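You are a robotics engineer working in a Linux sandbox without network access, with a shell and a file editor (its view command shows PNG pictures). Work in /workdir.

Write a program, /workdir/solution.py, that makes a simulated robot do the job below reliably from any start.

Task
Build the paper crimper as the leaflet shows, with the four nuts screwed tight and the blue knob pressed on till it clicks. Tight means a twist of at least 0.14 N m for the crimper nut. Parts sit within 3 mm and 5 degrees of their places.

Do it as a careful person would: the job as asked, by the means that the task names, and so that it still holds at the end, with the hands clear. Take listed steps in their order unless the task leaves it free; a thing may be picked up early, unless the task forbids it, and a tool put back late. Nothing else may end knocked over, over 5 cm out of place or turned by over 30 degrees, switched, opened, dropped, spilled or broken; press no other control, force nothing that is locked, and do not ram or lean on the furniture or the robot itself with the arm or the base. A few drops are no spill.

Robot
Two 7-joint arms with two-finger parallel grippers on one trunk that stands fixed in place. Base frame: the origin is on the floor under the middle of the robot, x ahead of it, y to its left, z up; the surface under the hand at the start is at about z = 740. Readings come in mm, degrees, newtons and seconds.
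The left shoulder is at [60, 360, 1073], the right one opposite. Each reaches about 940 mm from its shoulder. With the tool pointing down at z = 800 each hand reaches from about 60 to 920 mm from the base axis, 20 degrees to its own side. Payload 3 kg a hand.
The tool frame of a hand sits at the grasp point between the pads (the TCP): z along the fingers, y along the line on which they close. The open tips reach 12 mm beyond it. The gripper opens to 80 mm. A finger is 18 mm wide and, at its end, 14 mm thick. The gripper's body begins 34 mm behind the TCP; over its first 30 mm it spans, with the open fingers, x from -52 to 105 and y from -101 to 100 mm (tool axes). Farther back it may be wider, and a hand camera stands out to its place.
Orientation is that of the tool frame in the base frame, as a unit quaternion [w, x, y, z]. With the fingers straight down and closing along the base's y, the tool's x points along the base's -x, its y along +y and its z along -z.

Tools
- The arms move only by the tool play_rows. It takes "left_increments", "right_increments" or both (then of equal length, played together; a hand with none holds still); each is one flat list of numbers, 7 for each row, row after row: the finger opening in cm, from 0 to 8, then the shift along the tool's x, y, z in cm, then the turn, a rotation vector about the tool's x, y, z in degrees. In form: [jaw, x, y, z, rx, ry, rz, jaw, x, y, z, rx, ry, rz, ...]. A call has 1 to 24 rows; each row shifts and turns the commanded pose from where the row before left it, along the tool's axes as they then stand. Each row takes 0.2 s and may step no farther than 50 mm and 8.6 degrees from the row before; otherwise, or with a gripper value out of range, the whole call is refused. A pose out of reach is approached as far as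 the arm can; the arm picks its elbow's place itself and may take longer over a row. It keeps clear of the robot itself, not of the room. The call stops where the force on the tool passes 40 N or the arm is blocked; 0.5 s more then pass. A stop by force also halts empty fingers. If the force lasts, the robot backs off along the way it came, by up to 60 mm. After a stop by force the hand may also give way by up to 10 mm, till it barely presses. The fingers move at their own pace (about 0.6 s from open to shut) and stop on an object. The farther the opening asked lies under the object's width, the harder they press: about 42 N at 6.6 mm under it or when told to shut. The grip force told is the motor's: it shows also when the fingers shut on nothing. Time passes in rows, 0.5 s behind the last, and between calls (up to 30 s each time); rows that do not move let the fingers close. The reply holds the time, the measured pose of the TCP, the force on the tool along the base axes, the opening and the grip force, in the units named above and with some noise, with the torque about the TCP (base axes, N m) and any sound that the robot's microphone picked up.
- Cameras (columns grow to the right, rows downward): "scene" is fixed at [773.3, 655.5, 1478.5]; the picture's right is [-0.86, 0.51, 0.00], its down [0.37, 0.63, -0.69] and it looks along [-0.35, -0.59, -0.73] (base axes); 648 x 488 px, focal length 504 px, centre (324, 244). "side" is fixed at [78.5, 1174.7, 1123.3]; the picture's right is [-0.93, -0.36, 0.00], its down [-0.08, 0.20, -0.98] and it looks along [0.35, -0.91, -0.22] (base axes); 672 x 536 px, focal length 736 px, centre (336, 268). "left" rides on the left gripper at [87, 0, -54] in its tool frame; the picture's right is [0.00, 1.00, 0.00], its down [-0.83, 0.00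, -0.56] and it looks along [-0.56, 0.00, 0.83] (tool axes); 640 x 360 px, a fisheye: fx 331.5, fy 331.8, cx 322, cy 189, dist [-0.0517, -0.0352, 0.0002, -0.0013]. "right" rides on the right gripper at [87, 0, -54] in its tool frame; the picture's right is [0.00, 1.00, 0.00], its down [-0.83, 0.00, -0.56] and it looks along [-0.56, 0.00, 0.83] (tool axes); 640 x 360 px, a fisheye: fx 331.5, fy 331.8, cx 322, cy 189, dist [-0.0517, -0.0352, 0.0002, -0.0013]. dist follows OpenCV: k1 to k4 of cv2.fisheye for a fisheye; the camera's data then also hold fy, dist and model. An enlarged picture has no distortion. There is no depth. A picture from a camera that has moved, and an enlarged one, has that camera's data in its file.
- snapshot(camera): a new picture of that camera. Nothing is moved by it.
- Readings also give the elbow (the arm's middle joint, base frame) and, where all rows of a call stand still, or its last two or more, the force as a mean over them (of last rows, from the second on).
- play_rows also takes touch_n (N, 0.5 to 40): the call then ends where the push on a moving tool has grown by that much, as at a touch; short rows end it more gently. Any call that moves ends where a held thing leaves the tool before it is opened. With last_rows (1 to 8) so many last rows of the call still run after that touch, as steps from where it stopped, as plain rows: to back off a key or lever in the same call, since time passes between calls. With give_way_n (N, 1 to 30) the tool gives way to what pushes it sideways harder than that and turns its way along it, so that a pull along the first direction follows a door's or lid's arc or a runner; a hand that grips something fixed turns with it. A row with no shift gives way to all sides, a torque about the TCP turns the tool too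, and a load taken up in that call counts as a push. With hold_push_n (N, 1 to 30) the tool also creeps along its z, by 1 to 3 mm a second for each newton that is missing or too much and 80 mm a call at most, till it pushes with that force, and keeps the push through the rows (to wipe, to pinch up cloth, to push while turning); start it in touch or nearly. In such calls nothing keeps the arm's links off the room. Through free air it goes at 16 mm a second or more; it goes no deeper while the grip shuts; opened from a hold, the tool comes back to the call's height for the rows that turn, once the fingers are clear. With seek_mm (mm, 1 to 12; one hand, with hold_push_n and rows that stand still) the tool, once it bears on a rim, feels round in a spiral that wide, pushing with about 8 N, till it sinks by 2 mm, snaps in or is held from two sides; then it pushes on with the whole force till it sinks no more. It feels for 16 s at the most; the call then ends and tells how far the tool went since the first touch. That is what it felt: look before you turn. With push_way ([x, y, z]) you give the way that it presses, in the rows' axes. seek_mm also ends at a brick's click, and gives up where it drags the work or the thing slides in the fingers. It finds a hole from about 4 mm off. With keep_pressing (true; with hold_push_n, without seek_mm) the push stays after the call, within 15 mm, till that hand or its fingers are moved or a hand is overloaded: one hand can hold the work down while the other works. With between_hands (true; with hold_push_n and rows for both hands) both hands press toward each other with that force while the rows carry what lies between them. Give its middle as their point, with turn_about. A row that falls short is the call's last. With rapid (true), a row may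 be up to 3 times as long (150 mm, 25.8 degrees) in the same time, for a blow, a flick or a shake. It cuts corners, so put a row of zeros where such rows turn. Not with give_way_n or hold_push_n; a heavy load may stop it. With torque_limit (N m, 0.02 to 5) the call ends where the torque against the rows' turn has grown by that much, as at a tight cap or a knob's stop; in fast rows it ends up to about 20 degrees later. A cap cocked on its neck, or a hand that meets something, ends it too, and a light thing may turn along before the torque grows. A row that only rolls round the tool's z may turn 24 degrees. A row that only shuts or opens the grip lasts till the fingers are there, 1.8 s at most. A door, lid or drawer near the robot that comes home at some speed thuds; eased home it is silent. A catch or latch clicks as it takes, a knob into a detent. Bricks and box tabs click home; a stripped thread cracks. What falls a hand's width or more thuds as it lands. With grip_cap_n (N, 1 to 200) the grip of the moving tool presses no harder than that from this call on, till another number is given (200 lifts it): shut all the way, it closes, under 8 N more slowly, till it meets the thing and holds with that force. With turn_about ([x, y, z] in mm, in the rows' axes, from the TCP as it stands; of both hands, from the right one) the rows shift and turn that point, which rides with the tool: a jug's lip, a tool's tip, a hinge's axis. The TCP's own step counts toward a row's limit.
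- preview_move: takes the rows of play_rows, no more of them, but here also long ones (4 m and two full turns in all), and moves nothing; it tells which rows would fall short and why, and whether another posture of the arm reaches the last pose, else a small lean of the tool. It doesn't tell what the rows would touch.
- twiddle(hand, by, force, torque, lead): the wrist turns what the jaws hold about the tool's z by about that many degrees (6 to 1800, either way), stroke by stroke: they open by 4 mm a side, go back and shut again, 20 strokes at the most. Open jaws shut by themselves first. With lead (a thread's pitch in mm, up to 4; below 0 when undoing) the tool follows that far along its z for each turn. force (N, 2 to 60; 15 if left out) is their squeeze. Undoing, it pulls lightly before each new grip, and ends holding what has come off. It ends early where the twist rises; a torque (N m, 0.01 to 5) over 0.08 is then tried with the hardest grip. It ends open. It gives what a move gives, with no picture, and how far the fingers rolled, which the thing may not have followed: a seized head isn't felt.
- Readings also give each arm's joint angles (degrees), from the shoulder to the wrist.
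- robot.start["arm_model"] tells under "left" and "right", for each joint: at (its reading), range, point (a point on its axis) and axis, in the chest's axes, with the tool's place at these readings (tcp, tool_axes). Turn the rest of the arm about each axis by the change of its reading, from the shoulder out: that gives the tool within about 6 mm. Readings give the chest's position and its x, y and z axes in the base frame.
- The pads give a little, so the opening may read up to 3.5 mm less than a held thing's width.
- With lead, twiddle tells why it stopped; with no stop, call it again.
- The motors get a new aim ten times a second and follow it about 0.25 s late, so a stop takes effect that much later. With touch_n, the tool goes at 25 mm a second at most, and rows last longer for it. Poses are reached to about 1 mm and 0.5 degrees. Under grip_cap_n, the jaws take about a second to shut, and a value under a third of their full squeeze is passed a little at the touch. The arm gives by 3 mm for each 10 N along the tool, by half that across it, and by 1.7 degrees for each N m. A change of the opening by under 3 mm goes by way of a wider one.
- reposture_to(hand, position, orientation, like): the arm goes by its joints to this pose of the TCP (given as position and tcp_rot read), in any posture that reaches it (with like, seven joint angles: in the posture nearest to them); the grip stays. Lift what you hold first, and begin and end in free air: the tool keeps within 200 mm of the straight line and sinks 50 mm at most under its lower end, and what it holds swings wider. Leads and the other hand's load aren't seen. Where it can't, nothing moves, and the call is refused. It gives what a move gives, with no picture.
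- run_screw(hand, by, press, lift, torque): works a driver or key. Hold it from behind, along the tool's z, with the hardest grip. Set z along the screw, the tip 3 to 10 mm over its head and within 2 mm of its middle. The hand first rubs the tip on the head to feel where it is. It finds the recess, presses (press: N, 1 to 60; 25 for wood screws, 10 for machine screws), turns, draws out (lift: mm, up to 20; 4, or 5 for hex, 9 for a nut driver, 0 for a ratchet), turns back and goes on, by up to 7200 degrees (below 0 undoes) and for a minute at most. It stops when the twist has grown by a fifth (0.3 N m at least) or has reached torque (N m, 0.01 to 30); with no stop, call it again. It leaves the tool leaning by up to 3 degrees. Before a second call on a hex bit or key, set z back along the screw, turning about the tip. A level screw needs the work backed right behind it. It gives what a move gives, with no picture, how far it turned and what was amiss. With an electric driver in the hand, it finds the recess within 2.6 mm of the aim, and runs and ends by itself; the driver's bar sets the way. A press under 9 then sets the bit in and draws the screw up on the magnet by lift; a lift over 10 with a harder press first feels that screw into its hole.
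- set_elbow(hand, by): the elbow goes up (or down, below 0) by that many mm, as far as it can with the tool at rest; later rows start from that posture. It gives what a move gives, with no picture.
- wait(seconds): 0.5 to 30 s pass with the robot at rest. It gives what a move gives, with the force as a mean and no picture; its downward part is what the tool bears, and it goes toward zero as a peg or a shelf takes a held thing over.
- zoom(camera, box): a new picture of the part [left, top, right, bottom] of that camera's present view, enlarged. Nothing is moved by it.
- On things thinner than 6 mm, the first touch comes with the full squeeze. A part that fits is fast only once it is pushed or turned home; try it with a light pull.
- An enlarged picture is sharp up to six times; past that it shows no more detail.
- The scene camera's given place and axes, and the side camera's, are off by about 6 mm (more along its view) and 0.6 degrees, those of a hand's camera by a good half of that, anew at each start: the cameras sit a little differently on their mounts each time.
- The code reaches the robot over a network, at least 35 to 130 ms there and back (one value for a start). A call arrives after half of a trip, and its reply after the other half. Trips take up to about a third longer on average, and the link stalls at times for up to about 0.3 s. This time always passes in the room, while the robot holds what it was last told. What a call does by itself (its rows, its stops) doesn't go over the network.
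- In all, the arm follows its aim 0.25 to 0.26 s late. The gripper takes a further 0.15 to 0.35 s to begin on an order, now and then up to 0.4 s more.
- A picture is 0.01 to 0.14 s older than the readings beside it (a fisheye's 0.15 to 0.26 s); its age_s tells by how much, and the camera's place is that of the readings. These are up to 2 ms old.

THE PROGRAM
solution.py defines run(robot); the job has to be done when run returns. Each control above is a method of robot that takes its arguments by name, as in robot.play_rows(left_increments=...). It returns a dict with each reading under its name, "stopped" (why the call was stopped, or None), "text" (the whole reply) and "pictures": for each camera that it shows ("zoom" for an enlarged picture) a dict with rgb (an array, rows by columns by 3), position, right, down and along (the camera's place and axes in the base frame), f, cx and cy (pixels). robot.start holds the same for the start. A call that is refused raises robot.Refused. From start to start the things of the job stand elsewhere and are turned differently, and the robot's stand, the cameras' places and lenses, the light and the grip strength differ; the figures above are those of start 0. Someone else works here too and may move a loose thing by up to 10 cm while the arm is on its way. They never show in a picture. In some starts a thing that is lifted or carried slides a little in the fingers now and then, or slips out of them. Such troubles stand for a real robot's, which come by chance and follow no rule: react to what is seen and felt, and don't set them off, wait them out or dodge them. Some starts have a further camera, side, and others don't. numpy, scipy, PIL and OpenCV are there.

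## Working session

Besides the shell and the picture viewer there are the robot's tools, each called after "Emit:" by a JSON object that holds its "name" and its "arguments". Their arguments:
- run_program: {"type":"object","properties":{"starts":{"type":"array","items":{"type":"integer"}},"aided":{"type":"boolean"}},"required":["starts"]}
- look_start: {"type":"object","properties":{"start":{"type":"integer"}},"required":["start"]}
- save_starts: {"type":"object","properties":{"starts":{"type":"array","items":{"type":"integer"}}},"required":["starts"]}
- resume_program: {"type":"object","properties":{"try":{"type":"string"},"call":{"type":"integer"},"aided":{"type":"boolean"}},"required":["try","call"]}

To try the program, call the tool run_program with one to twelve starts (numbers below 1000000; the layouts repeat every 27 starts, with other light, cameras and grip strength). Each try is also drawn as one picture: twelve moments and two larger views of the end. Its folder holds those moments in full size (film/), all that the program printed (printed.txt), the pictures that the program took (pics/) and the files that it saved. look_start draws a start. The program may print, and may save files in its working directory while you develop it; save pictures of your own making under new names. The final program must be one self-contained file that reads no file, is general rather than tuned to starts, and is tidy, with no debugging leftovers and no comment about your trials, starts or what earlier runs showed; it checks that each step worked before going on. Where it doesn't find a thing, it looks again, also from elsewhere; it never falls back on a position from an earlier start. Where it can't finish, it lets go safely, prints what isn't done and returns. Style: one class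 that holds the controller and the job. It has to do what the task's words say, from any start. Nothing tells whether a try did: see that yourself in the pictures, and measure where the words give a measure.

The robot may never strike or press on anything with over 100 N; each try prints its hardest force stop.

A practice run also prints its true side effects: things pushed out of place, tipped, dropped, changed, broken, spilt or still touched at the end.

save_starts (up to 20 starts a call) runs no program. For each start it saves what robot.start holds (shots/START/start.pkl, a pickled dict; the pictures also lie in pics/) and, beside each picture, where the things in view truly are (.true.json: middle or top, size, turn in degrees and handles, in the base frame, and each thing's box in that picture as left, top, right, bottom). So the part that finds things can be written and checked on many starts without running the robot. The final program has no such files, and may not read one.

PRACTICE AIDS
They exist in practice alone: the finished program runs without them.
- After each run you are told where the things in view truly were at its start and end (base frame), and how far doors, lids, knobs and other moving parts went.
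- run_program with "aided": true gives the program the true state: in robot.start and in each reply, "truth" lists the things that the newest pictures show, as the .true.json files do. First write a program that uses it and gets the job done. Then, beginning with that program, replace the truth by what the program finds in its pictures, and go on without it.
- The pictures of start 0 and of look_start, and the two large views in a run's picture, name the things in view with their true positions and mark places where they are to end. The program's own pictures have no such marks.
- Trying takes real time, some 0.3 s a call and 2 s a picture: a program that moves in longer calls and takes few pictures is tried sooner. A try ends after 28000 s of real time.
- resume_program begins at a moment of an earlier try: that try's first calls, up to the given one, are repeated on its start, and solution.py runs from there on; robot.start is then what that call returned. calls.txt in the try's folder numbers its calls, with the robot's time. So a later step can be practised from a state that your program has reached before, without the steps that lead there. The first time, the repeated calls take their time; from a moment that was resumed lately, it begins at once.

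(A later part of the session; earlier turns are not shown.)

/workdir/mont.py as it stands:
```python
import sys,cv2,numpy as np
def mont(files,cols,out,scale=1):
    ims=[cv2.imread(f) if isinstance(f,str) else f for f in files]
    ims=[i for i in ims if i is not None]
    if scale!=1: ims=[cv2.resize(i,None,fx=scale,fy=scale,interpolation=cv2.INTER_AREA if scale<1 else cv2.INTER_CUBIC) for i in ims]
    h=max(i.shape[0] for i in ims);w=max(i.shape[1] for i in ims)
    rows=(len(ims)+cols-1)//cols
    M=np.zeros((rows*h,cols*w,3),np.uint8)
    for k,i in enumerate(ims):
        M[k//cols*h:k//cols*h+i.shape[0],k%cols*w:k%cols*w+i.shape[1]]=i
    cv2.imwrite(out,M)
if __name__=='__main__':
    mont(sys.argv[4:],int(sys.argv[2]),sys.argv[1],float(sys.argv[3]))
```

View /workdir/v/a.png

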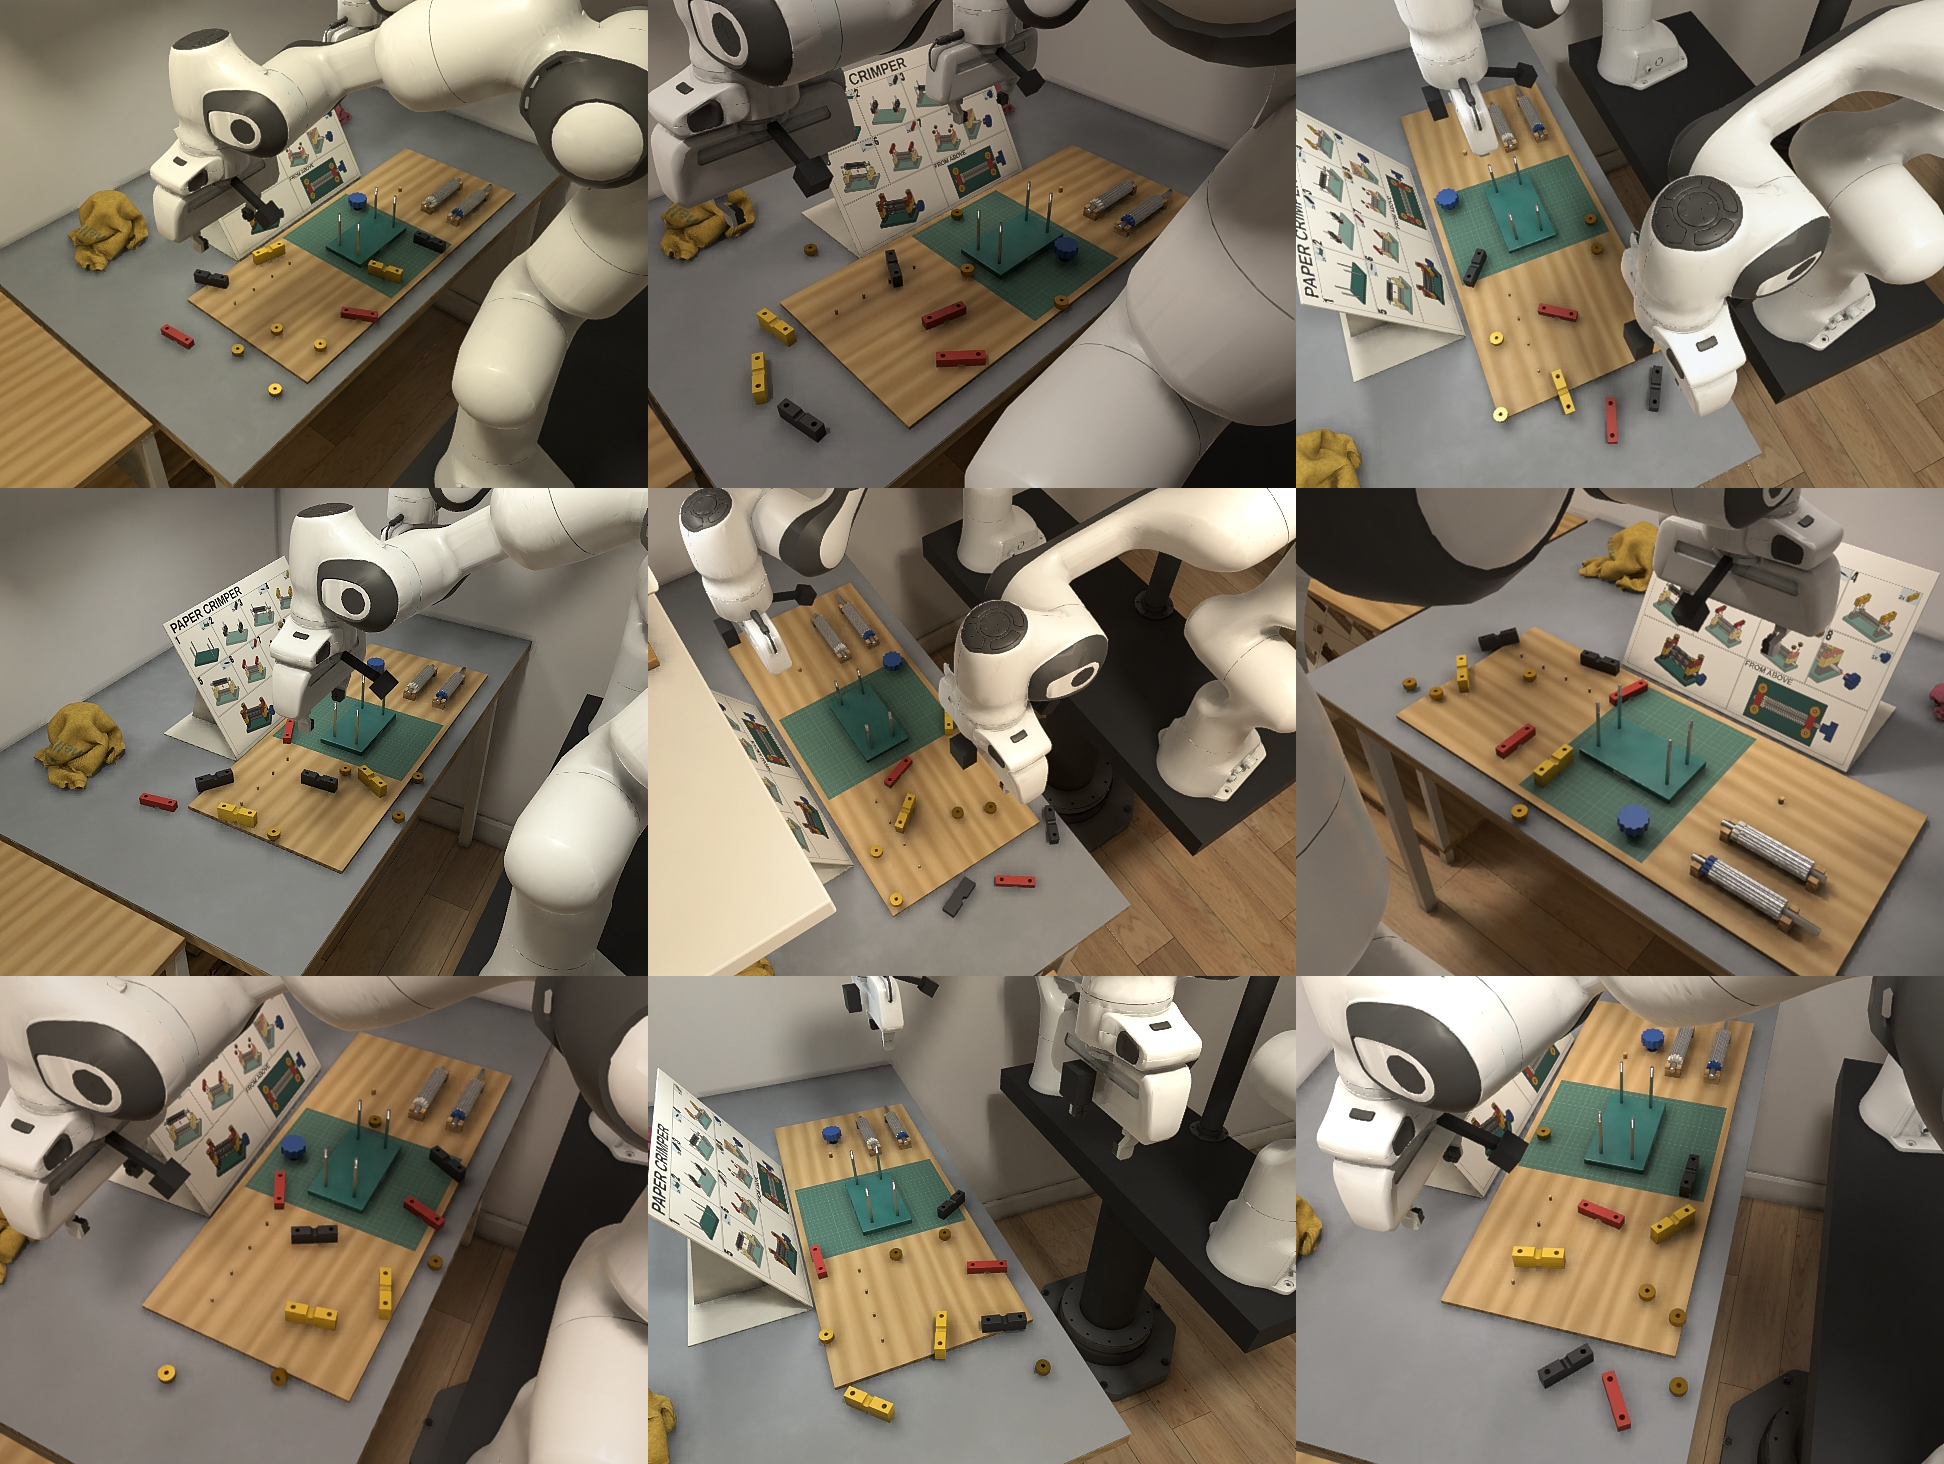

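```bash
cd /workdir; cat > lib0.py <<'E'
import numpy as np, cv2, pickle, time
from scipy.spatial.transform import Rotation as Rot
DOWN=np.diag([-1.,1,-1])
def quat2R(q): return Rot.from_quat([q[1],q[2],q[3],q[0]]).as_matrix()
def rz(a): return Rot.from_euler('z',a,degrees=True).as_matrix()
def ry(a): return Rot.from_euler('y',a,degrees=True).as_matrix()
def rx(a): return Rot.from_euler('x',a,degrees=True).as_matrix()
class C:
    def __init__(s,robot):
        s.r=robot; s.last=robot.start; s.jaw={'left':80,'right':80}; s.n=0
    def pose(s,h): return np.array(s.last[h+'_position'],float),quat2R(s.last[h+'_tcp_rot'])
    def rows(s,h,p,R,jaw=None,step=45,astep=8):
        p0,R0=s.pose(h)
        if jaw is not None: s.jaw[h]=jaw
        if R is None: R=R0
        p=np.array(p,float)
        rv=Rot.from_matrix(R0.T@R).as_rotvec(degrees=True)
        n=int(max(1,np.ceil(np.linalg.norm(p-p0)/step),np.ceil(np.linalg.norm(rv)/astep)))
        out=[];Rc=R0
        for i in range(n):
            d=Rc.T@((p-p0)/n)/10
            out.append([s.jaw[h]/10,*d,*(rv/n)])
            Rc=Rc@Rot.from_rotvec(rv/n,degrees=True).as_matrix()
        return out
    def move(s,h,p,R=None,jaw=None,step=45,astep=8,**kw):
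        rows=s.rows(h,p,R,jaw,step,astep)
        for i in range(0,len(rows),24):
            s.last=s.r.play_rows(**{h+'_increments':[float(x) for r in rows[i:i+24] for x in r]},**kw)
            if s.last['stopped']: break
        print('move',h,np.round(p,1),'->',s.last[h+'_position'],s.last[h+'_tcp_rot'],s.last['stopped'],s.last['t'],list(s.last.get('pictures',{})))
        return s.last
    def save(s,pic,name):
        cv2.imwrite(name+'.png',pic['rgb'][:,:,::-1]); pickle.dump(pic,open(name+'.pkl','wb'))
    def snap(s,cam,name):
        r=s.r.snapshot(camera=cam); s.save(r['pictures'][cam],name); return r
    def zoom(s,cam,box,name):
        r=s.r.zoom(camera=cam,box=box); s.save(r['pictures']['zoom'],name); return r
def lookpose(cam,target,R):
    return np.array(cam)-R@np.array([87,0,-54.])
E
cat lib0.py > solution.py; cat >> solution.py <<'E'
def run(robot):
    c=C(robot)
    print(robot.start.get('truth'))
    R=ry(-25)@DOWN
    r=c.move('right',[600,-70,1000],R)
    print(r['text'])
    r=c.snap('right','leaf'); print(r['text'], r.keys())
    k=0
    for y in (0,120,240):
        for x in (110,250,390):
            r=c.zoom('right',[x,y,x+160,y+120],f'lz{k}'); k+=1
    print(r['text'],{a:(b if a!='rgb' else b.shape) for a,b in r['pictures']['zoom'].items()})
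    c.move('right',[548,-80,950],DOWN)
    c.snap('right','base')
    c.zoom('right',[200,0,440,180],'basez')
    c.move('right',[430,-320,860],DOWN)
    c.snap('right','roll')
    c.zoom('right',[160,0,480,180],'rollz')
    c.zoom('side',[120,150,320,330],'sidez')
E
```

```text
(no output)
```

Emit:
{"name": "run_program", "arguments": {"starts": [0], "aided": true}}

```text
start 0: the program ran to its end; ended at 7 s after 18 calls; force stops 0; side effects: none; picture: runs/003_start0/film.png
truly, at the start (base frame, mm): lower bearing middle [434.0, 193.0, 761.0], turned 70.0 degrees; lower bearing middle [582.0, 190.0, 761.0], turned 96.0 degrees; drive roller middle [438.0, -328.0, 768.0], turned -177.0 degrees; middle bearing middle [436.0, -31.0, 762.0], turned -120.0 degrees; middle bearing middle [365.0, 261.0, 753.0], turned 177.0 degrees; top roller middle [508.0, -315.0, 768.0], turned -179.0 degrees; bearing cap middle [427.0, 81.0, 757.0], turned 93.0 degrees; bearing cap middle [727.0, 335.0, 748.0], turned 130.0 degrees; crimper nut middle [658.0, 211.0, 756.0], turned -2.0 degrees; crimper nut middle [427.0, 311.0, 750.0], turned 7.0 degrees; crimper nut middle [549.0, 46.0, 756.0], turned -175.0 degrees; crimper nut middle [410.0, -94.0, 756.0], turned 179.0 degrees; winding knob middle [637.0, -202.0, 764.0], turned -59.0 degrees; crimper base middle [548.0, -80.0, 798.0], turned -90.0 degrees; paper crimper board middle [548.0, -80.0, 755.0], turned -90.0 degrees; paper crimper leaflet middle [810.0, -68.0, 873.0], turned -90.0 degrees
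truly, at the end (base frame, mm): lower bearing middle [434.0, 193.0, 761.0], turned 70.0 degrees; lower bearing middle [582.0, 190.0, 761.0], turned 96.0 degrees; drive roller middle [438.0, -328.0, 768.0], turned -177.0 degrees; middle bearing middle [436.0, -31.0, 762.0], turned -120.0 degrees; middle bearing middle [365.0, 261.0, 753.0], turned 177.0 degrees; top roller middle [508.0, -315.0, 768.0], turned -179.0 degrees; bearing cap middle [427.0, 81.0, 757.0], turned 93.0 degrees; bearing cap middle [727.0, 335.0, 748.0], turned 130.0 degrees; crimper nut middle [658.0, 211.0, 756.0], turned -2.0 degrees; crimper nut middle [427.0, 311.0, 750.0], turned 7.0 degrees; crimper nut middle [549.0, 46.0, 756.0], turned -175.0 degrees; crimper nut middle [410.0, -94.0, 756.0], turned 179.0 degrees; winding knob middle [637.0, -202.0, 764.0], turned -59.0 degrees; crimper base middle [548.0, -80.0, 798.0], turned -90.0 degrees; paper crimper board middle [548.0, -80.0, 755.0], turned -90.0 degrees; paper crimper leaflet middle [810.0, -68.0, 873.0], turned -90.0 degrees
e': [22.0, 22.0, 15.0], 'yaw': -2.0, 'tilt': 0, 'foot_top_z': [749.0, 764.0]}, {'name': 'crimper nut', 'centre': [427.0, 311.0, 750.0], 'size': [22.0, 22.0, 15.0], 'yaw': 7.0, 'tilt': 90, 'foot_top_z': [736.0, 765.0]}, {'name': 'crimper nut', 'centre': [549.0, 46.0, 756.0], 'size': [22.0, 22.0, 15.0], 'yaw': -175.0, 'tilt': 0, 'foot_top_z': [749.0, 764.0]}, {'name': 'crimper nut', 'centre': [410.0, -94.0, 756.0], 'size': [22.0, 22.0, 15.0], 'yaw': 179.0, 'tilt': 0, 'foot_top_z': [749.0, 764.0]}, {'name': 'winding knob', 'centre': [637.0, -202.0, 764.0], 'size': [41.0, 41.0, 31.0], 'yaw': -59.0, 'tilt': 0, 'foot_top_z': [749.0, 780.0]}, {'name': 'crimper base', 'centre': [548.0, -80.0, 798.0], 'size': [164.0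, 96.0, 98.0], 'yaw': -90.0, 'tilt': 0, 'foot_top_z': [749.0, 847.0]}, {'name': 'paper crimper board', 'centre': [548.0, -80.0, 755.0], 'size': [740.0, 320.0, 30.0], 'yaw': -90.0, 'tilt': 0, 'foot_top_z': [740.0, 770.0]}, {'name': 'paper crimper leaflet', 'centre': [810.0, -68.0, 873.0], 'size': [420.0, 193.0, 265.0], 'yaw': -90.0, 'tilt': 0, 'foot_top_z': [740.0, 1005.0]}]
move right [ 600  -70 1000] -> [600.2, -70.5, 1000.0] [0.215, 0.002, 0.977, -0.002] None 1.4 []
t: 1.4
left_position: [451.2, 296.7, 1004.5]
left_tcp_rot: [0.0, 0.0, 1.0, 0.0]
left_force: [0.3, 0.1, -0.1]
left_wrist_torque: [0.04, -0.02, 0.0]
left_finger_gap: 79.8
left_grasp_force: 0.2
left_joint angles: [4.4, -21.3, 4.8, 151.6, 2.3, 49.7, 7.4]
left_elbow: [19.8, 356.7, 1395.7]
right_position: [600.2, -70.5, 1000.0]
right_tcp_rot: [0.215, 0.002, 0.977, -0.002]
right_force: [0.4, -0.4, 0.9]
right_wrist_torque: [0.03, 0.01, 0.03]
right_finger_gap: 79.9
right_grasp_force: 0.1
right_joint angles: [24.6, 8.4, 4.2, 125.7, -28.5, 26.8, 52.4]
right_elbow: [172.9, -301.3, 1375.1]
right joints allow a turn about the tool's z of: [70.0, -270.0]
chest position: [-0.1, -0.1, 1073.1]
chest axes: [[1.0, 0.0, 0.0], [0.0, 1.0, 0.0001], [0.0, -0.0001, 1.0]]
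taken dict_keys(['stopped', 'text', 'taken', 'truth', 'pictures'])
2.27 times; it has an f, cx and cy of its own {'position': array([ 500. ,  -70. , 1013.2]), 'right': array([ 3.1e-03,  1.0e+00, -7.0e-04]), 'down': array([ 0.5148, -0.0009,  0.8573]), 'along': array([ 0.8573, -0.0031, -0.5148]), 'f': 752.3, 'cx': -158.5, 'cy': -38.5, 'age_s': 0.236, 'rgb': (640, 640, 3)}
move right [548 -80 950] -> [546.1, -79.2, 950.5] [0.003, -0.001, 1.0, 0.003] None 4.1 []
move right [ 430 -320  860] -> [430.9, -318.9, 860.8] [0.001, -0.004, 1.0, 0.0] None 6.3 []
```

```bash
cd /workdir; ls -R runs/003_start0; cat runs/003_start0/calls.txt
```

```text
runs/003_start0:
base.pkl
base.png
basez.pkl
basez.png
calls.txt
film
film.png
leaf.pkl
leaf.png
lz0.pkl
lz0.png
lz1.pkl
lz1.png
lz2.pkl
lz2.png
lz3.pkl
lz3.png
lz4.pkl
lz4.png
lz5.pkl
lz5.png
lz6.pkl
lz6.png
lz7.pkl
lz7.png
lz8.pkl
lz8.png
pics
printed.txt
roll.pkl
roll.png
rollz.pkl
rollz.png
sidez.pkl
sidez.png
solution.py

runs/003_start0/film:
00_0s.png
01_0s.png
02_0s.png
03_6s.png
04_6s.png
05_6s.png
06_6s.png
07_6s.png
08_6s.png
09_7s.png
10_7s.png
11_7s.png

runs/003_start0/pics:
000_left.json
000_left.png
000_right.json
000_right.png
000_scene.json
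000_scene.png
000_side.json
000_side.png
002_right.json
002_right.png
003_zoom.json
003_zoom.png
004_zoom.json
004_zoom.png
005_zoom.json
005_zoom.png
006_zoom.json
006_zoom.png
007_zoom.json
007_zoom.png
008_zoom.json
008_zoom.png
009_zoom.json
009_zoom.png
010_zoom.json
010_zoom.png
011_zoom.json
011_zoom.png
013_right.json
013_right.png
014_zoom.json
014_zoom.png
017_right.json
017_right.png
018_zoom.json
018_zoom.png
019_zoom.json
019_zoom.png
1 1.4 s play_rows
2 1.5 s snapshot
3 1.6 s zoom
4 1.7 s zoom
5 1.9 s zoom
6 2.0 s zoom
7 2.1 s zoom
8 2.2 s zoom
9 2.4 s zoom
10 2.5 s zoom
11 2.7 s zoom
12 4.1 s play_rows
13 4.2 s snapshot
14 4.3 s zoom
15 6.3 s play_rows
16 6.4 s snapshot
17 6.5 s zoom
18 6.6 s zoom
```

```bash
cd /workdir; D=runs/003_start0; python3 - <<'E'
import cv2,numpy as np
from mont import mont
D='runs/003_start0/'
mont([cv2.imread(D+f'lz{k}.png')[::-1,::-1].copy() for k in range(8,-1,-1)],3,'v/a.png')
mont([D+x+'.png' for x in ('leaf','base','roll','basez','rollz','sidez')],3,'v/b.png')
E
```

```text
(no output)
```

View /workdir/v/a.png

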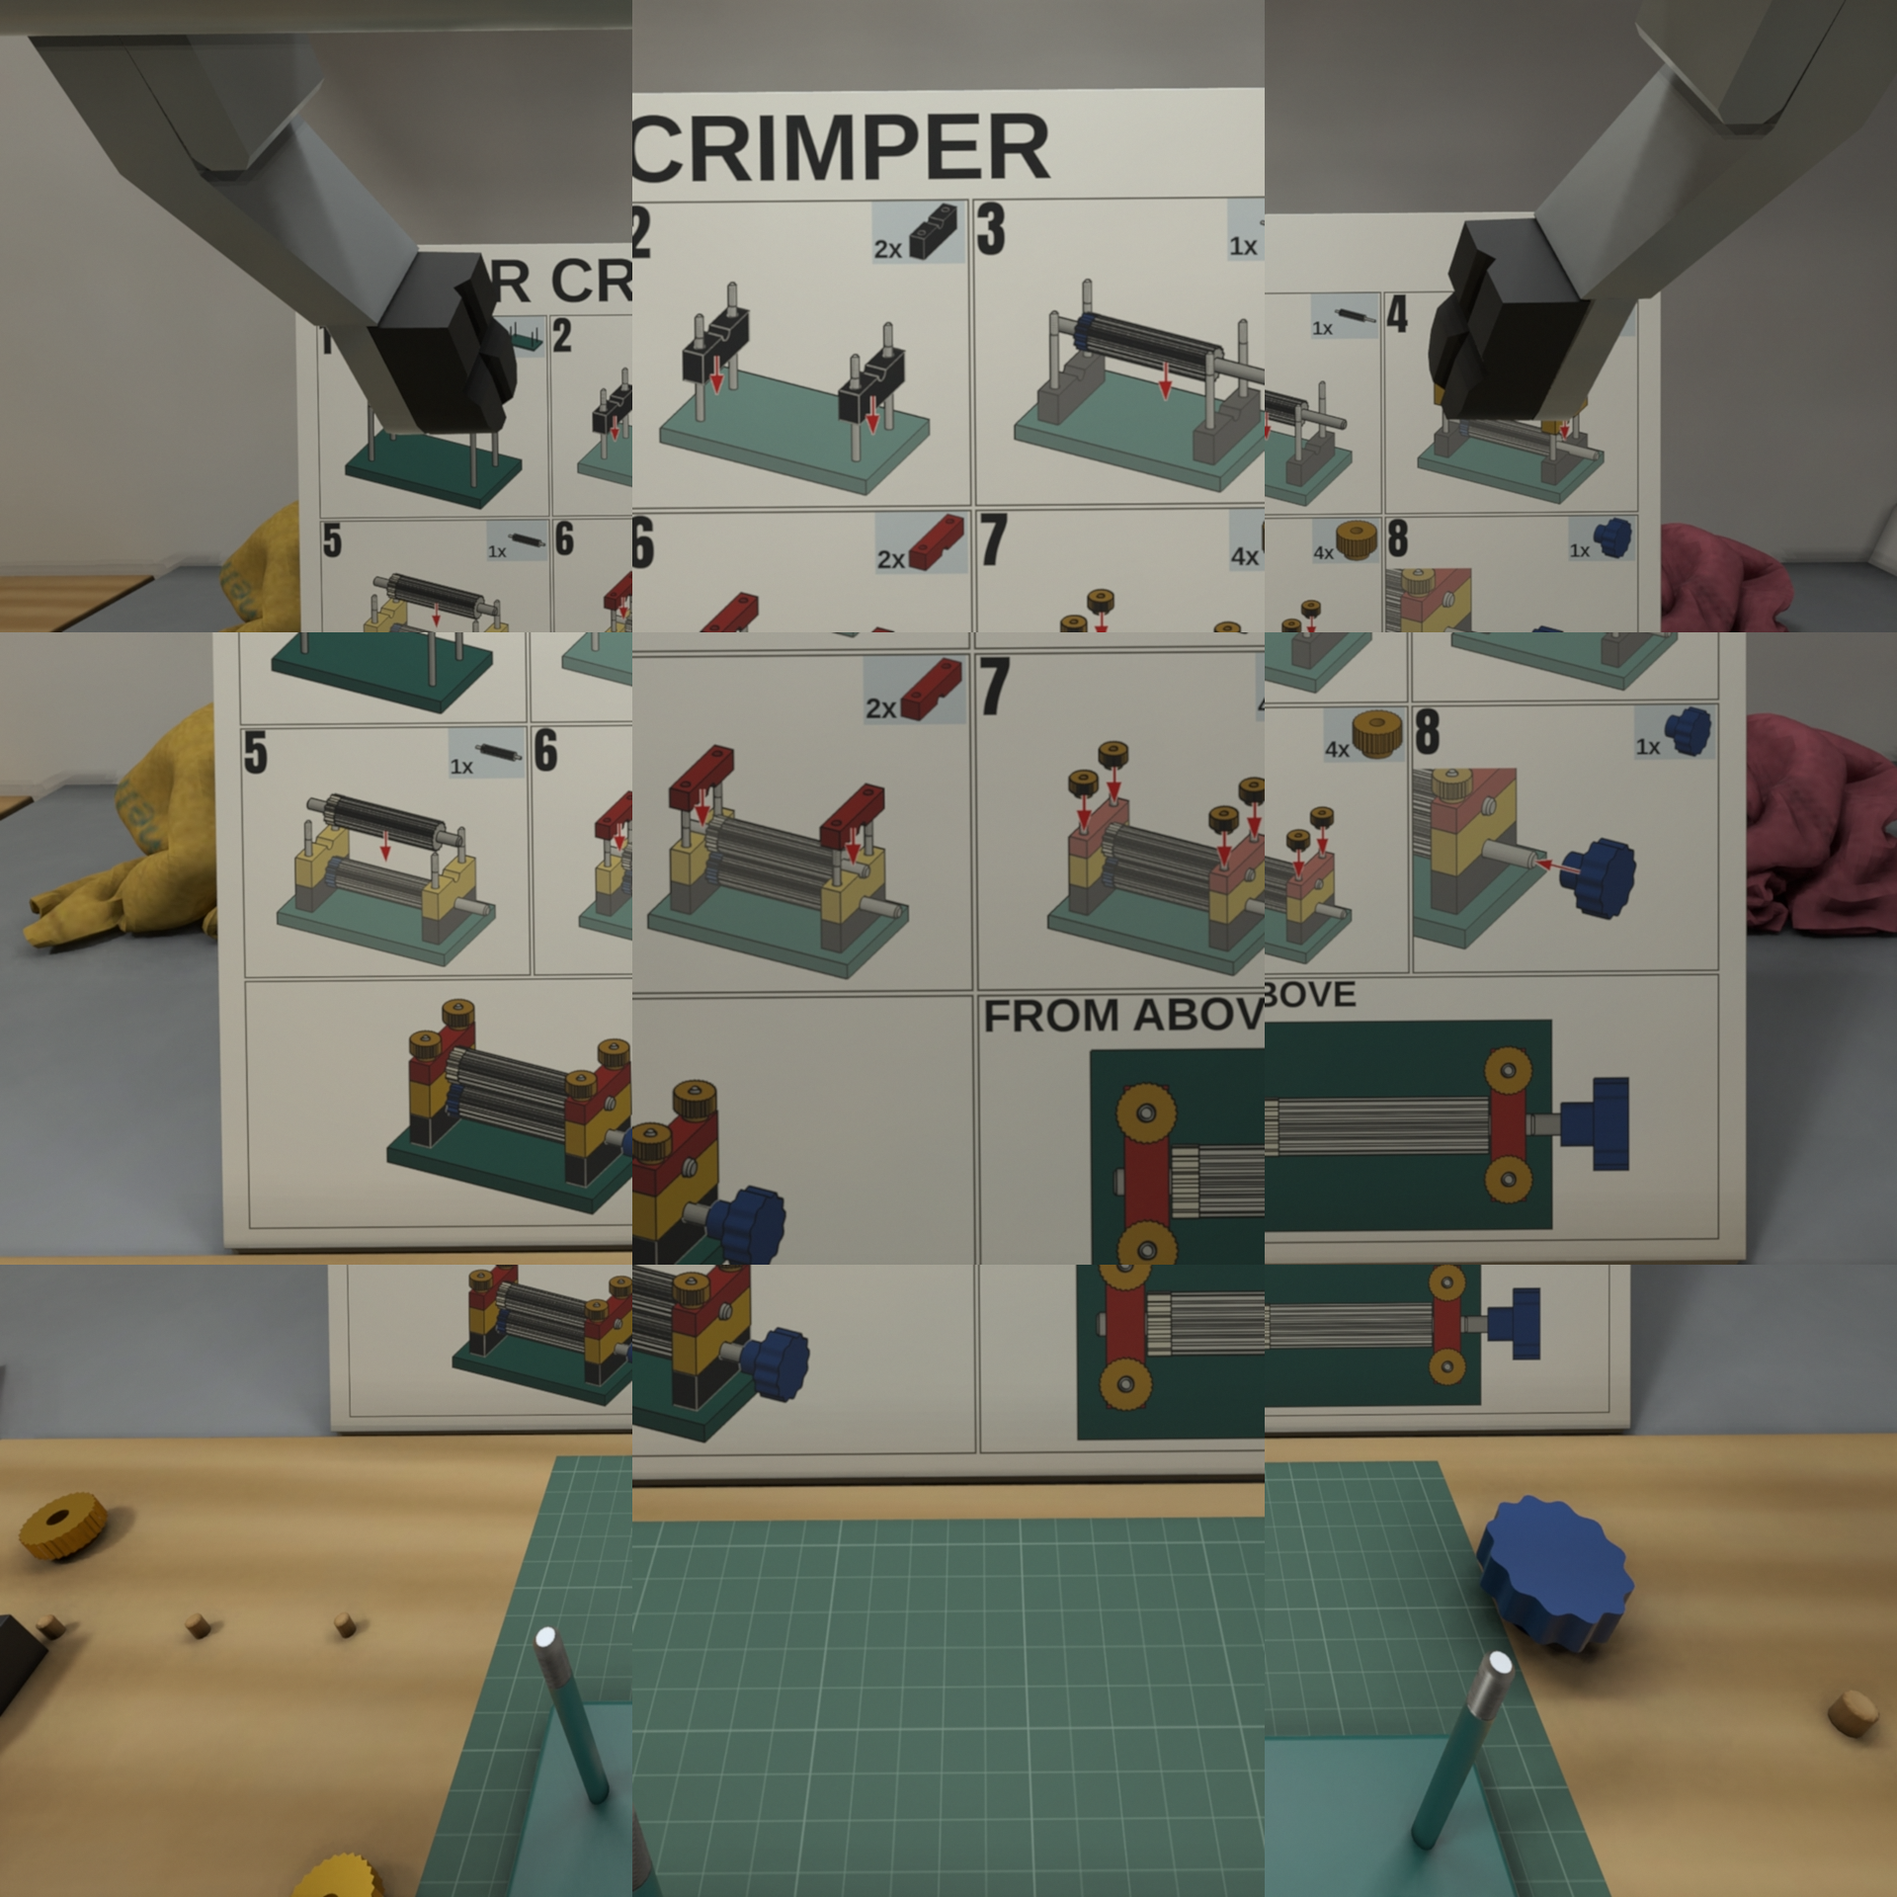

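View /workdir/v/b.png

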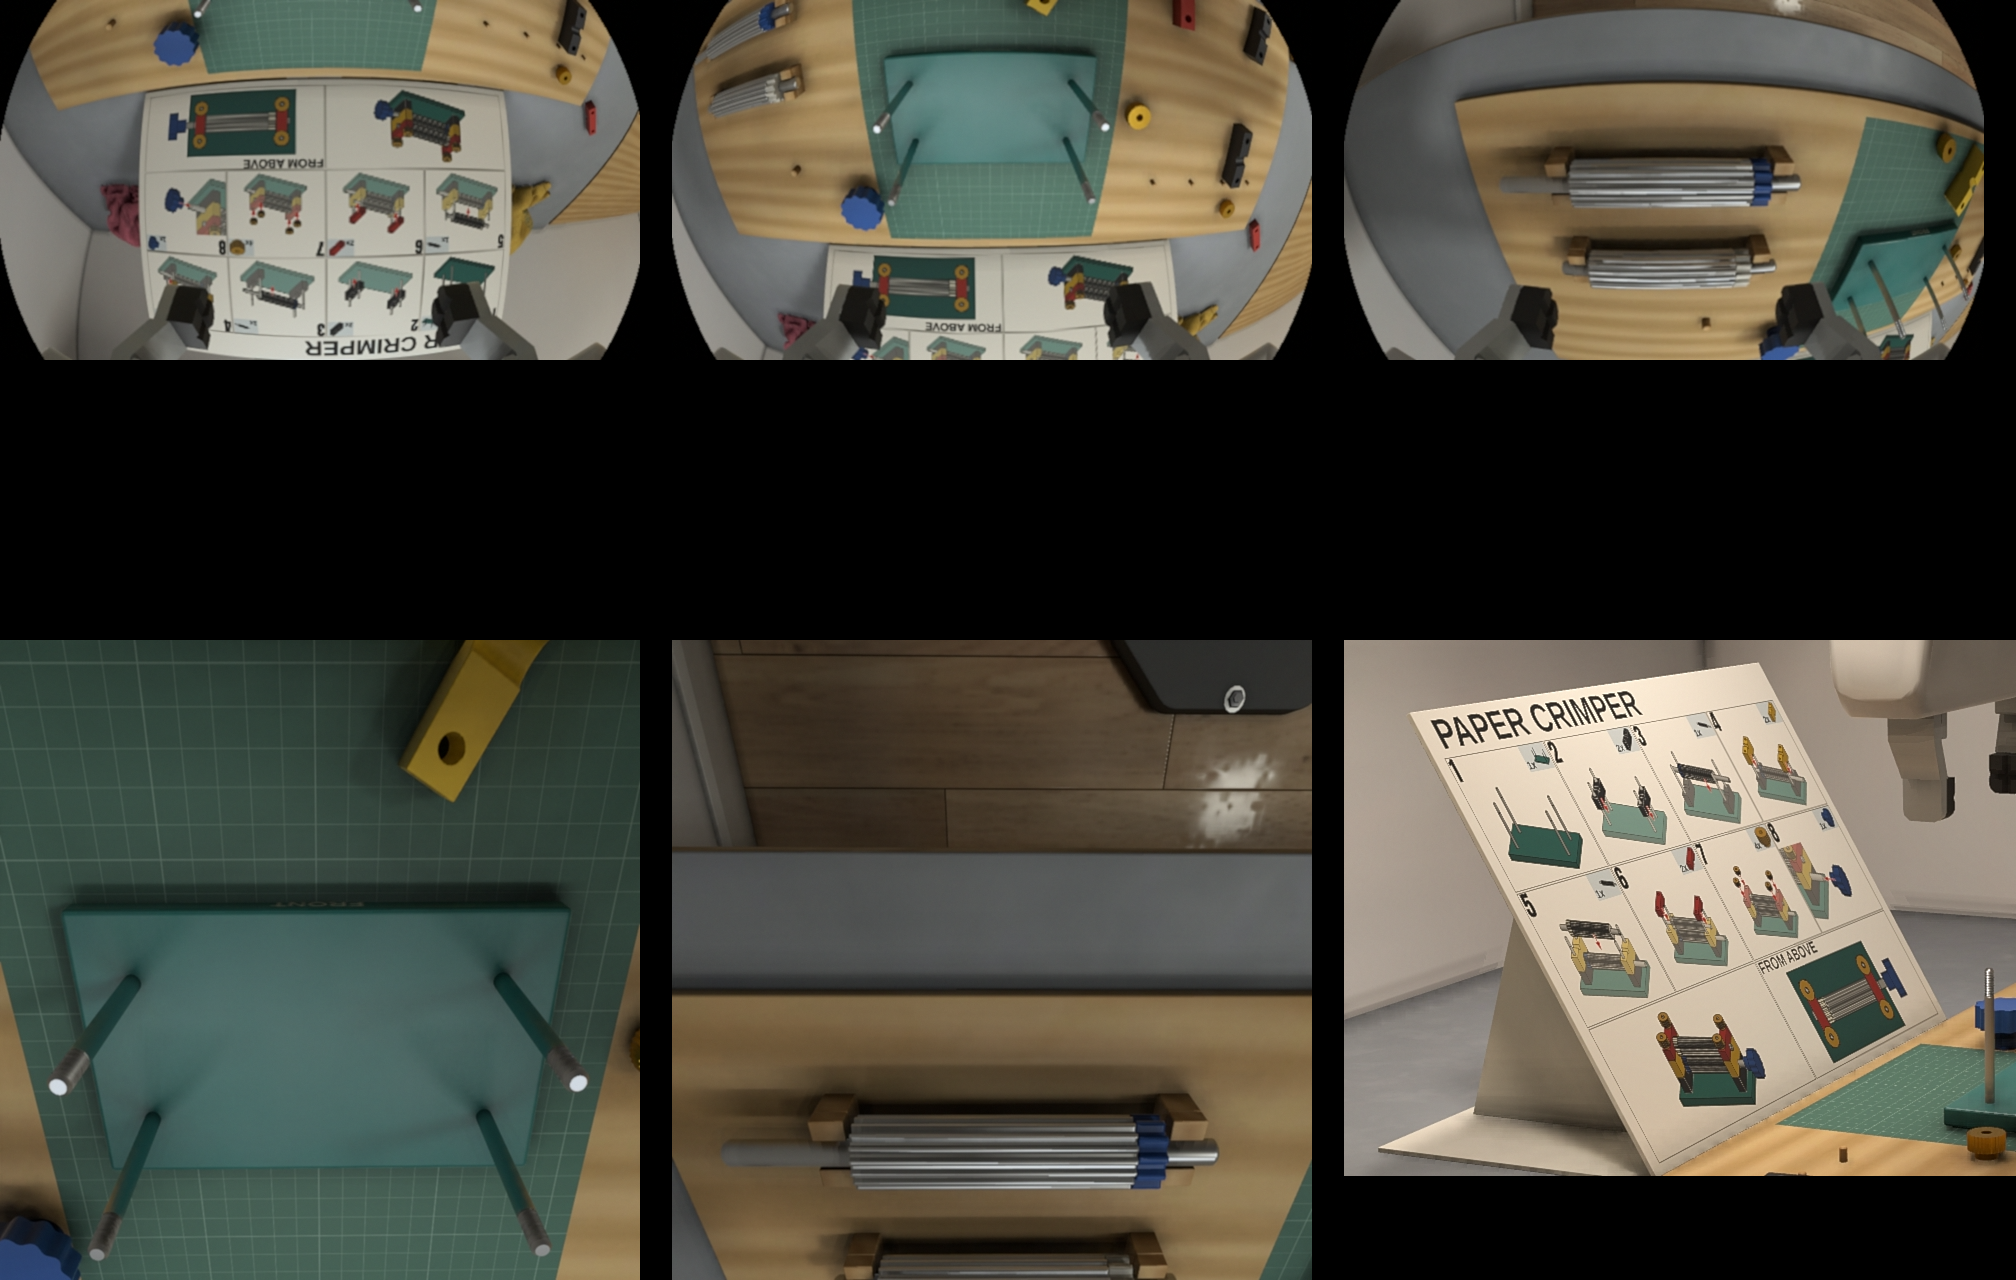

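```bash
cd /workdir; python3 - <<'E'
import pickle,numpy as np
np.set_printoptions(precision=4,suppress=True)
for s in range(0,12):
    d=pickle.load(open(f'shots/{s}/start.pkl','rb'))
    for h in ('left','right'):
        p=d['pictures'][h]
        print(s,h,p['position']-np.array(d[h+'_position']),d[h+'_tcp_rot'],p['along'],p['right'],p['f'],p['fy'],p['cx'],p['cy'],p['dist'],p['rgb'].shape)
E
cat >> lib0.py <<'E'
def proj(pic,P):
    d=np.array(P,float)-pic['position']
    x,y,z=d@pic['right'],d@pic['down'],d@pic['along']
    if 'dist' in pic:
        r=np.hypot(x,y);t=np.arctan2(r,z);k=pic['dist']
        td=t*(1+k[0]*t**2+k[1]*t**4+k[2]*t**6+k[3]*t**8)
        s=td/np.maximum(r,1e-9)
        return np.stack([pic['cx']+pic['f']*x*s,pic['cy']+pic['fy']*y*s],-1)
    return np.stack([pic['cx']+pic['f']*x/z,pic['cy']+pic['f']*y/z],-1)
def zoomat(c,cam,P,rad,name,pic=None):
    if pic is None: pic=c.r.snapshot(camera=cam)['pictures'][cam]
    u=proj(pic,P); d=np.linalg.norm(np.array(P)-pic['position']); w=pic['f']*rad/d
    H,W=pic['rgb'].shape[:2]
    box=[int(max(0,u[0]-w)),int(max(0,u[1]-w)),int(min(W,u[0]+w)),int(min(H,u[1]+w))]
    try:
        r=c.zoom(cam,box,name); print(name,box,r['text'],r['pictures']['zoom']['f'])
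    except Exception as e: print(name,'fail',e)
    return pic
def aim(c,h,P,dist,yaw,tilt,jaw=None):
    R=rz(yaw)@ry(-tilt)@DOWN
    along=R@np.array([-0.5627,0,0.8267])
    cam=np.array(P)-dist*along
    return c.move(h,cam-R@np.array([87,0,-54.]),R,jaw)
E
cat lib0.py > solution.py; cat >> solution.py <<'E'
def run(robot):
    c=C(robot)
    aim(c,'right',[790,-70,873],260,0,25)
    pic=None
    for k,(y,z) in enumerate([(80,930),(-20,930),(-120,930),(-220,930),(80,860),(-20,860),(-120,860),(-220,860),(10,780),(-170,780)]):
        pic=zoomat(c,'right',[714+(z-740)*0.47,y,z],60 if k<8 else 90,f'leaf{k}',pic)
    c.move('right',[548,-200,1000],DOWN)
    aim(c,'right',[637,-202,764],200,0,15); zoomat(c,'right',[637,-202,764],35,'knob')
    c.move('right',[548,-300,1000],DOWN)
    aim(c,'right',[438,-400,768],180,0,0); pic=zoomat(c,'right',[438,-400,768],35,'shaft1')
    zoomat(c,'right',[438,-265,768],35,'gear1',pic)
    zoomat(c,'right',[508,-265,768],35,'gear2',pic)
    zoomat(c,'right',[508,-370,768],35,'shaft2',pic)
    c.move('right',[448,-400,950],DOWN)
    aim(c,'right',[438,-400,768],200,80,15); pic=zoomat(c,'right',[438,-400,768],35,'shaft3')
    zoomat(c,'right',[508,-380,768],35,'shaft4',pic)
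    c.move('right',[448,-400,1000],DOWN)
    aim(c,'left',[434,193,761],160,0,10); zoomat(c,'left',[434,193,761],45,'lower')
    aim(c,'left',[427,311,750],160,0,10); zoomat(c,'left',[427,311,750],25,'nutside')
    aim(c,'left',[427,311,750],160,-60,10); pic=zoomat(c,'left',[427,311,750],25,'nutside2')
    aim(c,'left',[365,261,753],160,-60,10); zoomat(c,'left',[365,261,753],45,'mid')
    aim(c,'left',[427,81,757],160,0,10); zoomat(c,'left',[427,81,757],45,'cap')
    c.move('left',[500,100,950],DOWN)
    aim(c,'left',[549,46,756],180,0,10); pic=zoomat(c,'left',[549,46,756],25,'nut')
    zoomat(c,'left',[523,-20,840],20,'post',pic)
    pic=None
    for k,P in enumerate([[637,-202,764],[427,311,750],[658,211,756],[727,335,748],[582,190,761],[365,261,753],[548,-80,800]]):
        pic=zoomat(c,'side',P,70,f'side{k}',pic)
E
```

```text
0 left [-86.3   1.6  54.3] [0.0, 0.0, 1.0, 0.0] [ 0.5625  0.0003 -0.8268] [-0.0002  1.      0.0002] 331.5 331.8 322.0 189.0 [-0.0517 -0.0352  0.0002 -0.0013] (360, 640, 3)
0 right [-85.6   0.   54.4] [0.0, 0.0, 1.0, 0.0] [ 0.5627  0.0002 -0.8267] [-0.0002  1.      0.0002] 331.5 331.8 322.0 189.0 [-0.0517 -0.0352  0.0002 -0.0013] (360, 640, 3)
1 left [-87.6  -1.   54.6] [0.0, 0.0, 1.0, 0.0] [ 0.5618 -0.0013 -0.8273] [ 0.0011  1.     -0.0008] 331.5 331.8 322.0 189.0 [-0.0517 -0.0352  0.0002 -0.0013] (360, 640, 3)
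1 right [-87.6   0.4  54.5] [0.0, 0.0, 1.0, 0.0] [ 0.5622 -0.0011 -0.827 ] [ 0.0009  1.     -0.0007] 331.5 331.8 322.0 189.0 [-0.0517 -0.0352  0.0002 -0.0013] (360, 640, 3)
2 left [-87.3  -1.1  54.1] [0.0, 0.0, 1.0, 0.0] [ 0.5617  0.0009 -0.8273] [-0.0004  1.      0.0008] 331.5 331.8 322.0 189.0 [-0.0517 -0.0352  0.0002 -0.0013] (360, 640, 3)
2 right [-87.7   0.1  54.3] [0.0, 0.0, 1.0, 0.0] [ 0.5616  0.0008 -0.8275] [-0.0002  1.      0.0009] 331.5 331.8 322.0 189.0 [-0.0517 -0.0352  0.0002 -0.0013] (360, 640, 3)
3 left [-85.6   1.   54. ] [0.0, 0.0, 1.0, 0.0] [ 0.5617 -0.0002 -0.8273] [-0.0004  1.     -0.0005] 331.5 331.8 322.0 189.0 [-0.0517 -0.0352  0.0002 -0.0013] (360, 640, 3)
3 right [-85.7  -1.   54.3] [0.0, -0.001, 1.0, 0.0] [ 0.562   0.     -0.8272] [-0.0004  1.     -0.0004] 331.5 331.8 322.0 189.0 [-0.0517 -0.0352  0.0002 -0.0013] (360, 640, 3)
4 left [-86.1  -1.2  54.2] [0.0, 0.0, 1.0, 0.0] [ 0.5634 -0.0003 -0.8261] [-0.0016  1.     -0.0015] 331.5 331.8 322.0 189.0 [-0.0517 -0.0352  0.0002 -0.0013] (360, 640, 3)
4 right [-87.2  -0.6  54.5] [0.0, 0.0, 1.0, 0.0] [ 0.5634 -0.0004 -0.8262] [-0.0018  1.     -0.0017] 331.5 331.8 322.0 189.0 [-0.0517 -0.0352  0.0002 -0.0013] (360, 640, 3)
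5 left [-87.4  -0.7  54.1] [0.0, 0.0, 1.0, 0.0] [ 0.5615 -0.0007 -0.8275] [-0.0004  1.     -0.0012] 331.5 331.8 322.0 189.0 [-0.0517 -0.0352  0.0002 -0.0013] (360, 640, 3)
5 right [-87.2   0.4  54.3] [0.0, 0.0, 1.0, 0.0] [ 0.5613 -0.0008 -0.8276] [-0.0004  1.     -0.0012] 331.5 331.8 322.0 189.0 [-0.0517 -0.0352  0.0002 -0.0013] (360, 640, 3)
6 left [-86.6   1.5  54.2] [0.0, 0.0, 1.0, 0.0] [ 0.5626  0.0012 -0.8268] [-0.0021  1.      0.    ] 331.5 331.8 322.0 189.0 [-0.0517 -0.0352  0.0002 -0.0013] (360, 640, 3)
6 right [-85.4   0.   54.4] [0.0, 0.0, 1.0, 0.0] [ 0.5628  0.0015 -0.8266] [-0.0021  1.      0.0004] 331.5 331.8 322.0 189.0 [-0.0517 -0.0352  0.0002 -0.0013] (360, 640, 3)
7 left [-85.    0.3  54.4] [0.0, 0.0, 1.0, 0.0] [ 0.5629  0.0007 -0.8265] [-0.0011  1.      0.    ] 331.5 331.8 322.0 189.0 [-0.0517 -0.0352  0.0002 -0.0013] (360, 640, 3)
7 right [-86.2  -1.1  54.6] [0.0, 0.0, 1.0, 0.0] [ 0.5626  0.0005 -0.8267] [-0.001  1.     0.   ] 331.5 331.8 322.0 189.0 [-0.0517 -0.0352  0.0002 -0.0013] (360, 640, 3)
8 left [-85.6   1.1  54.4] [0.0, 0.0, 1.0, 0.0] [ 0.561   0.0008 -0.8278] [-0.0022  1.     -0.0005] 331.5 331.8 322.0 189.0 [-0.0517 -0.0352  0.0002 -0.0013] (360, 640, 3)
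8 right [-85.4  -0.2  54.5] [0.0, 0.0, 1.0, 0.0] [ 0.5609  0.001  -0.8279] [-0.0023  1.     -0.0005] 331.5 331.8 322.0 189.0 [-0.0517 -0.0352  0.0002 -0.0013] (360, 640, 3)
9 left [-86.3   1.5  54.3] [0.0, 0.0, 1.0, 0.0] [ 0.5608  0.0004 -0.8279] [-0.0005  1.      0.    ] 331.5 331.8 322.0 189.0 [-0.0517 -0.0352  0.0002 -0.0013] (360, 640, 3)
9 right [-85.6   0.1  54.3] [0.0, 0.0, 1.0, 0.0] [ 0.5614  0.0003 -0.8276] [-0.0005  1.     -0.    ] 331.5 331.8 322.0 189.0 [-0.0517 -0.0352  0.0002 -0.0013] (360, 640, 3)
10 left [-85.5   0.5  54.5] [0.0, 0.0, 1.0, 0.0] [ 0.5627  0.0007 -0.8267] [-0.0003  1.      0.0006] 331.5 331.8 322.0 189.0 [-0.0517 -0.0352  0.0002 -0.0013] (360, 640, 3)
10 right [-86.1  -0.7  54.3] [0.0, 0.0, 1.0, 0.0] [ 0.563   0.0003 -0.8264] [-0.0005  1.      0.0001] 331.5 331.8 322.0 189.0 [-0.0517 -0.0352  0.0002 -0.0013] (360, 640, 3)
11 left [-85.5  -0.6  54.1] [0.0, 0.0, 1.0, 0.0] [ 0.5615 -0.0004 -0.8274] [-0.0005  1.     -0.0008] 331.5 331.8 322.0 189.0 [-0.0517 -0.0352  0.0002 -0.0013] (360, 640, 3)
11 right [-86.7  -1.7  54.5] [0.0, 0.0, 1.0, 0.0] [ 0.5614 -0.0007 -0.8275] [-0.0005  1.     -0.0011] 331.5 331.8 322.0 189.0 [-0.0517 -0.0352  0.0002 -0.0013] (360, 640, 3)
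```

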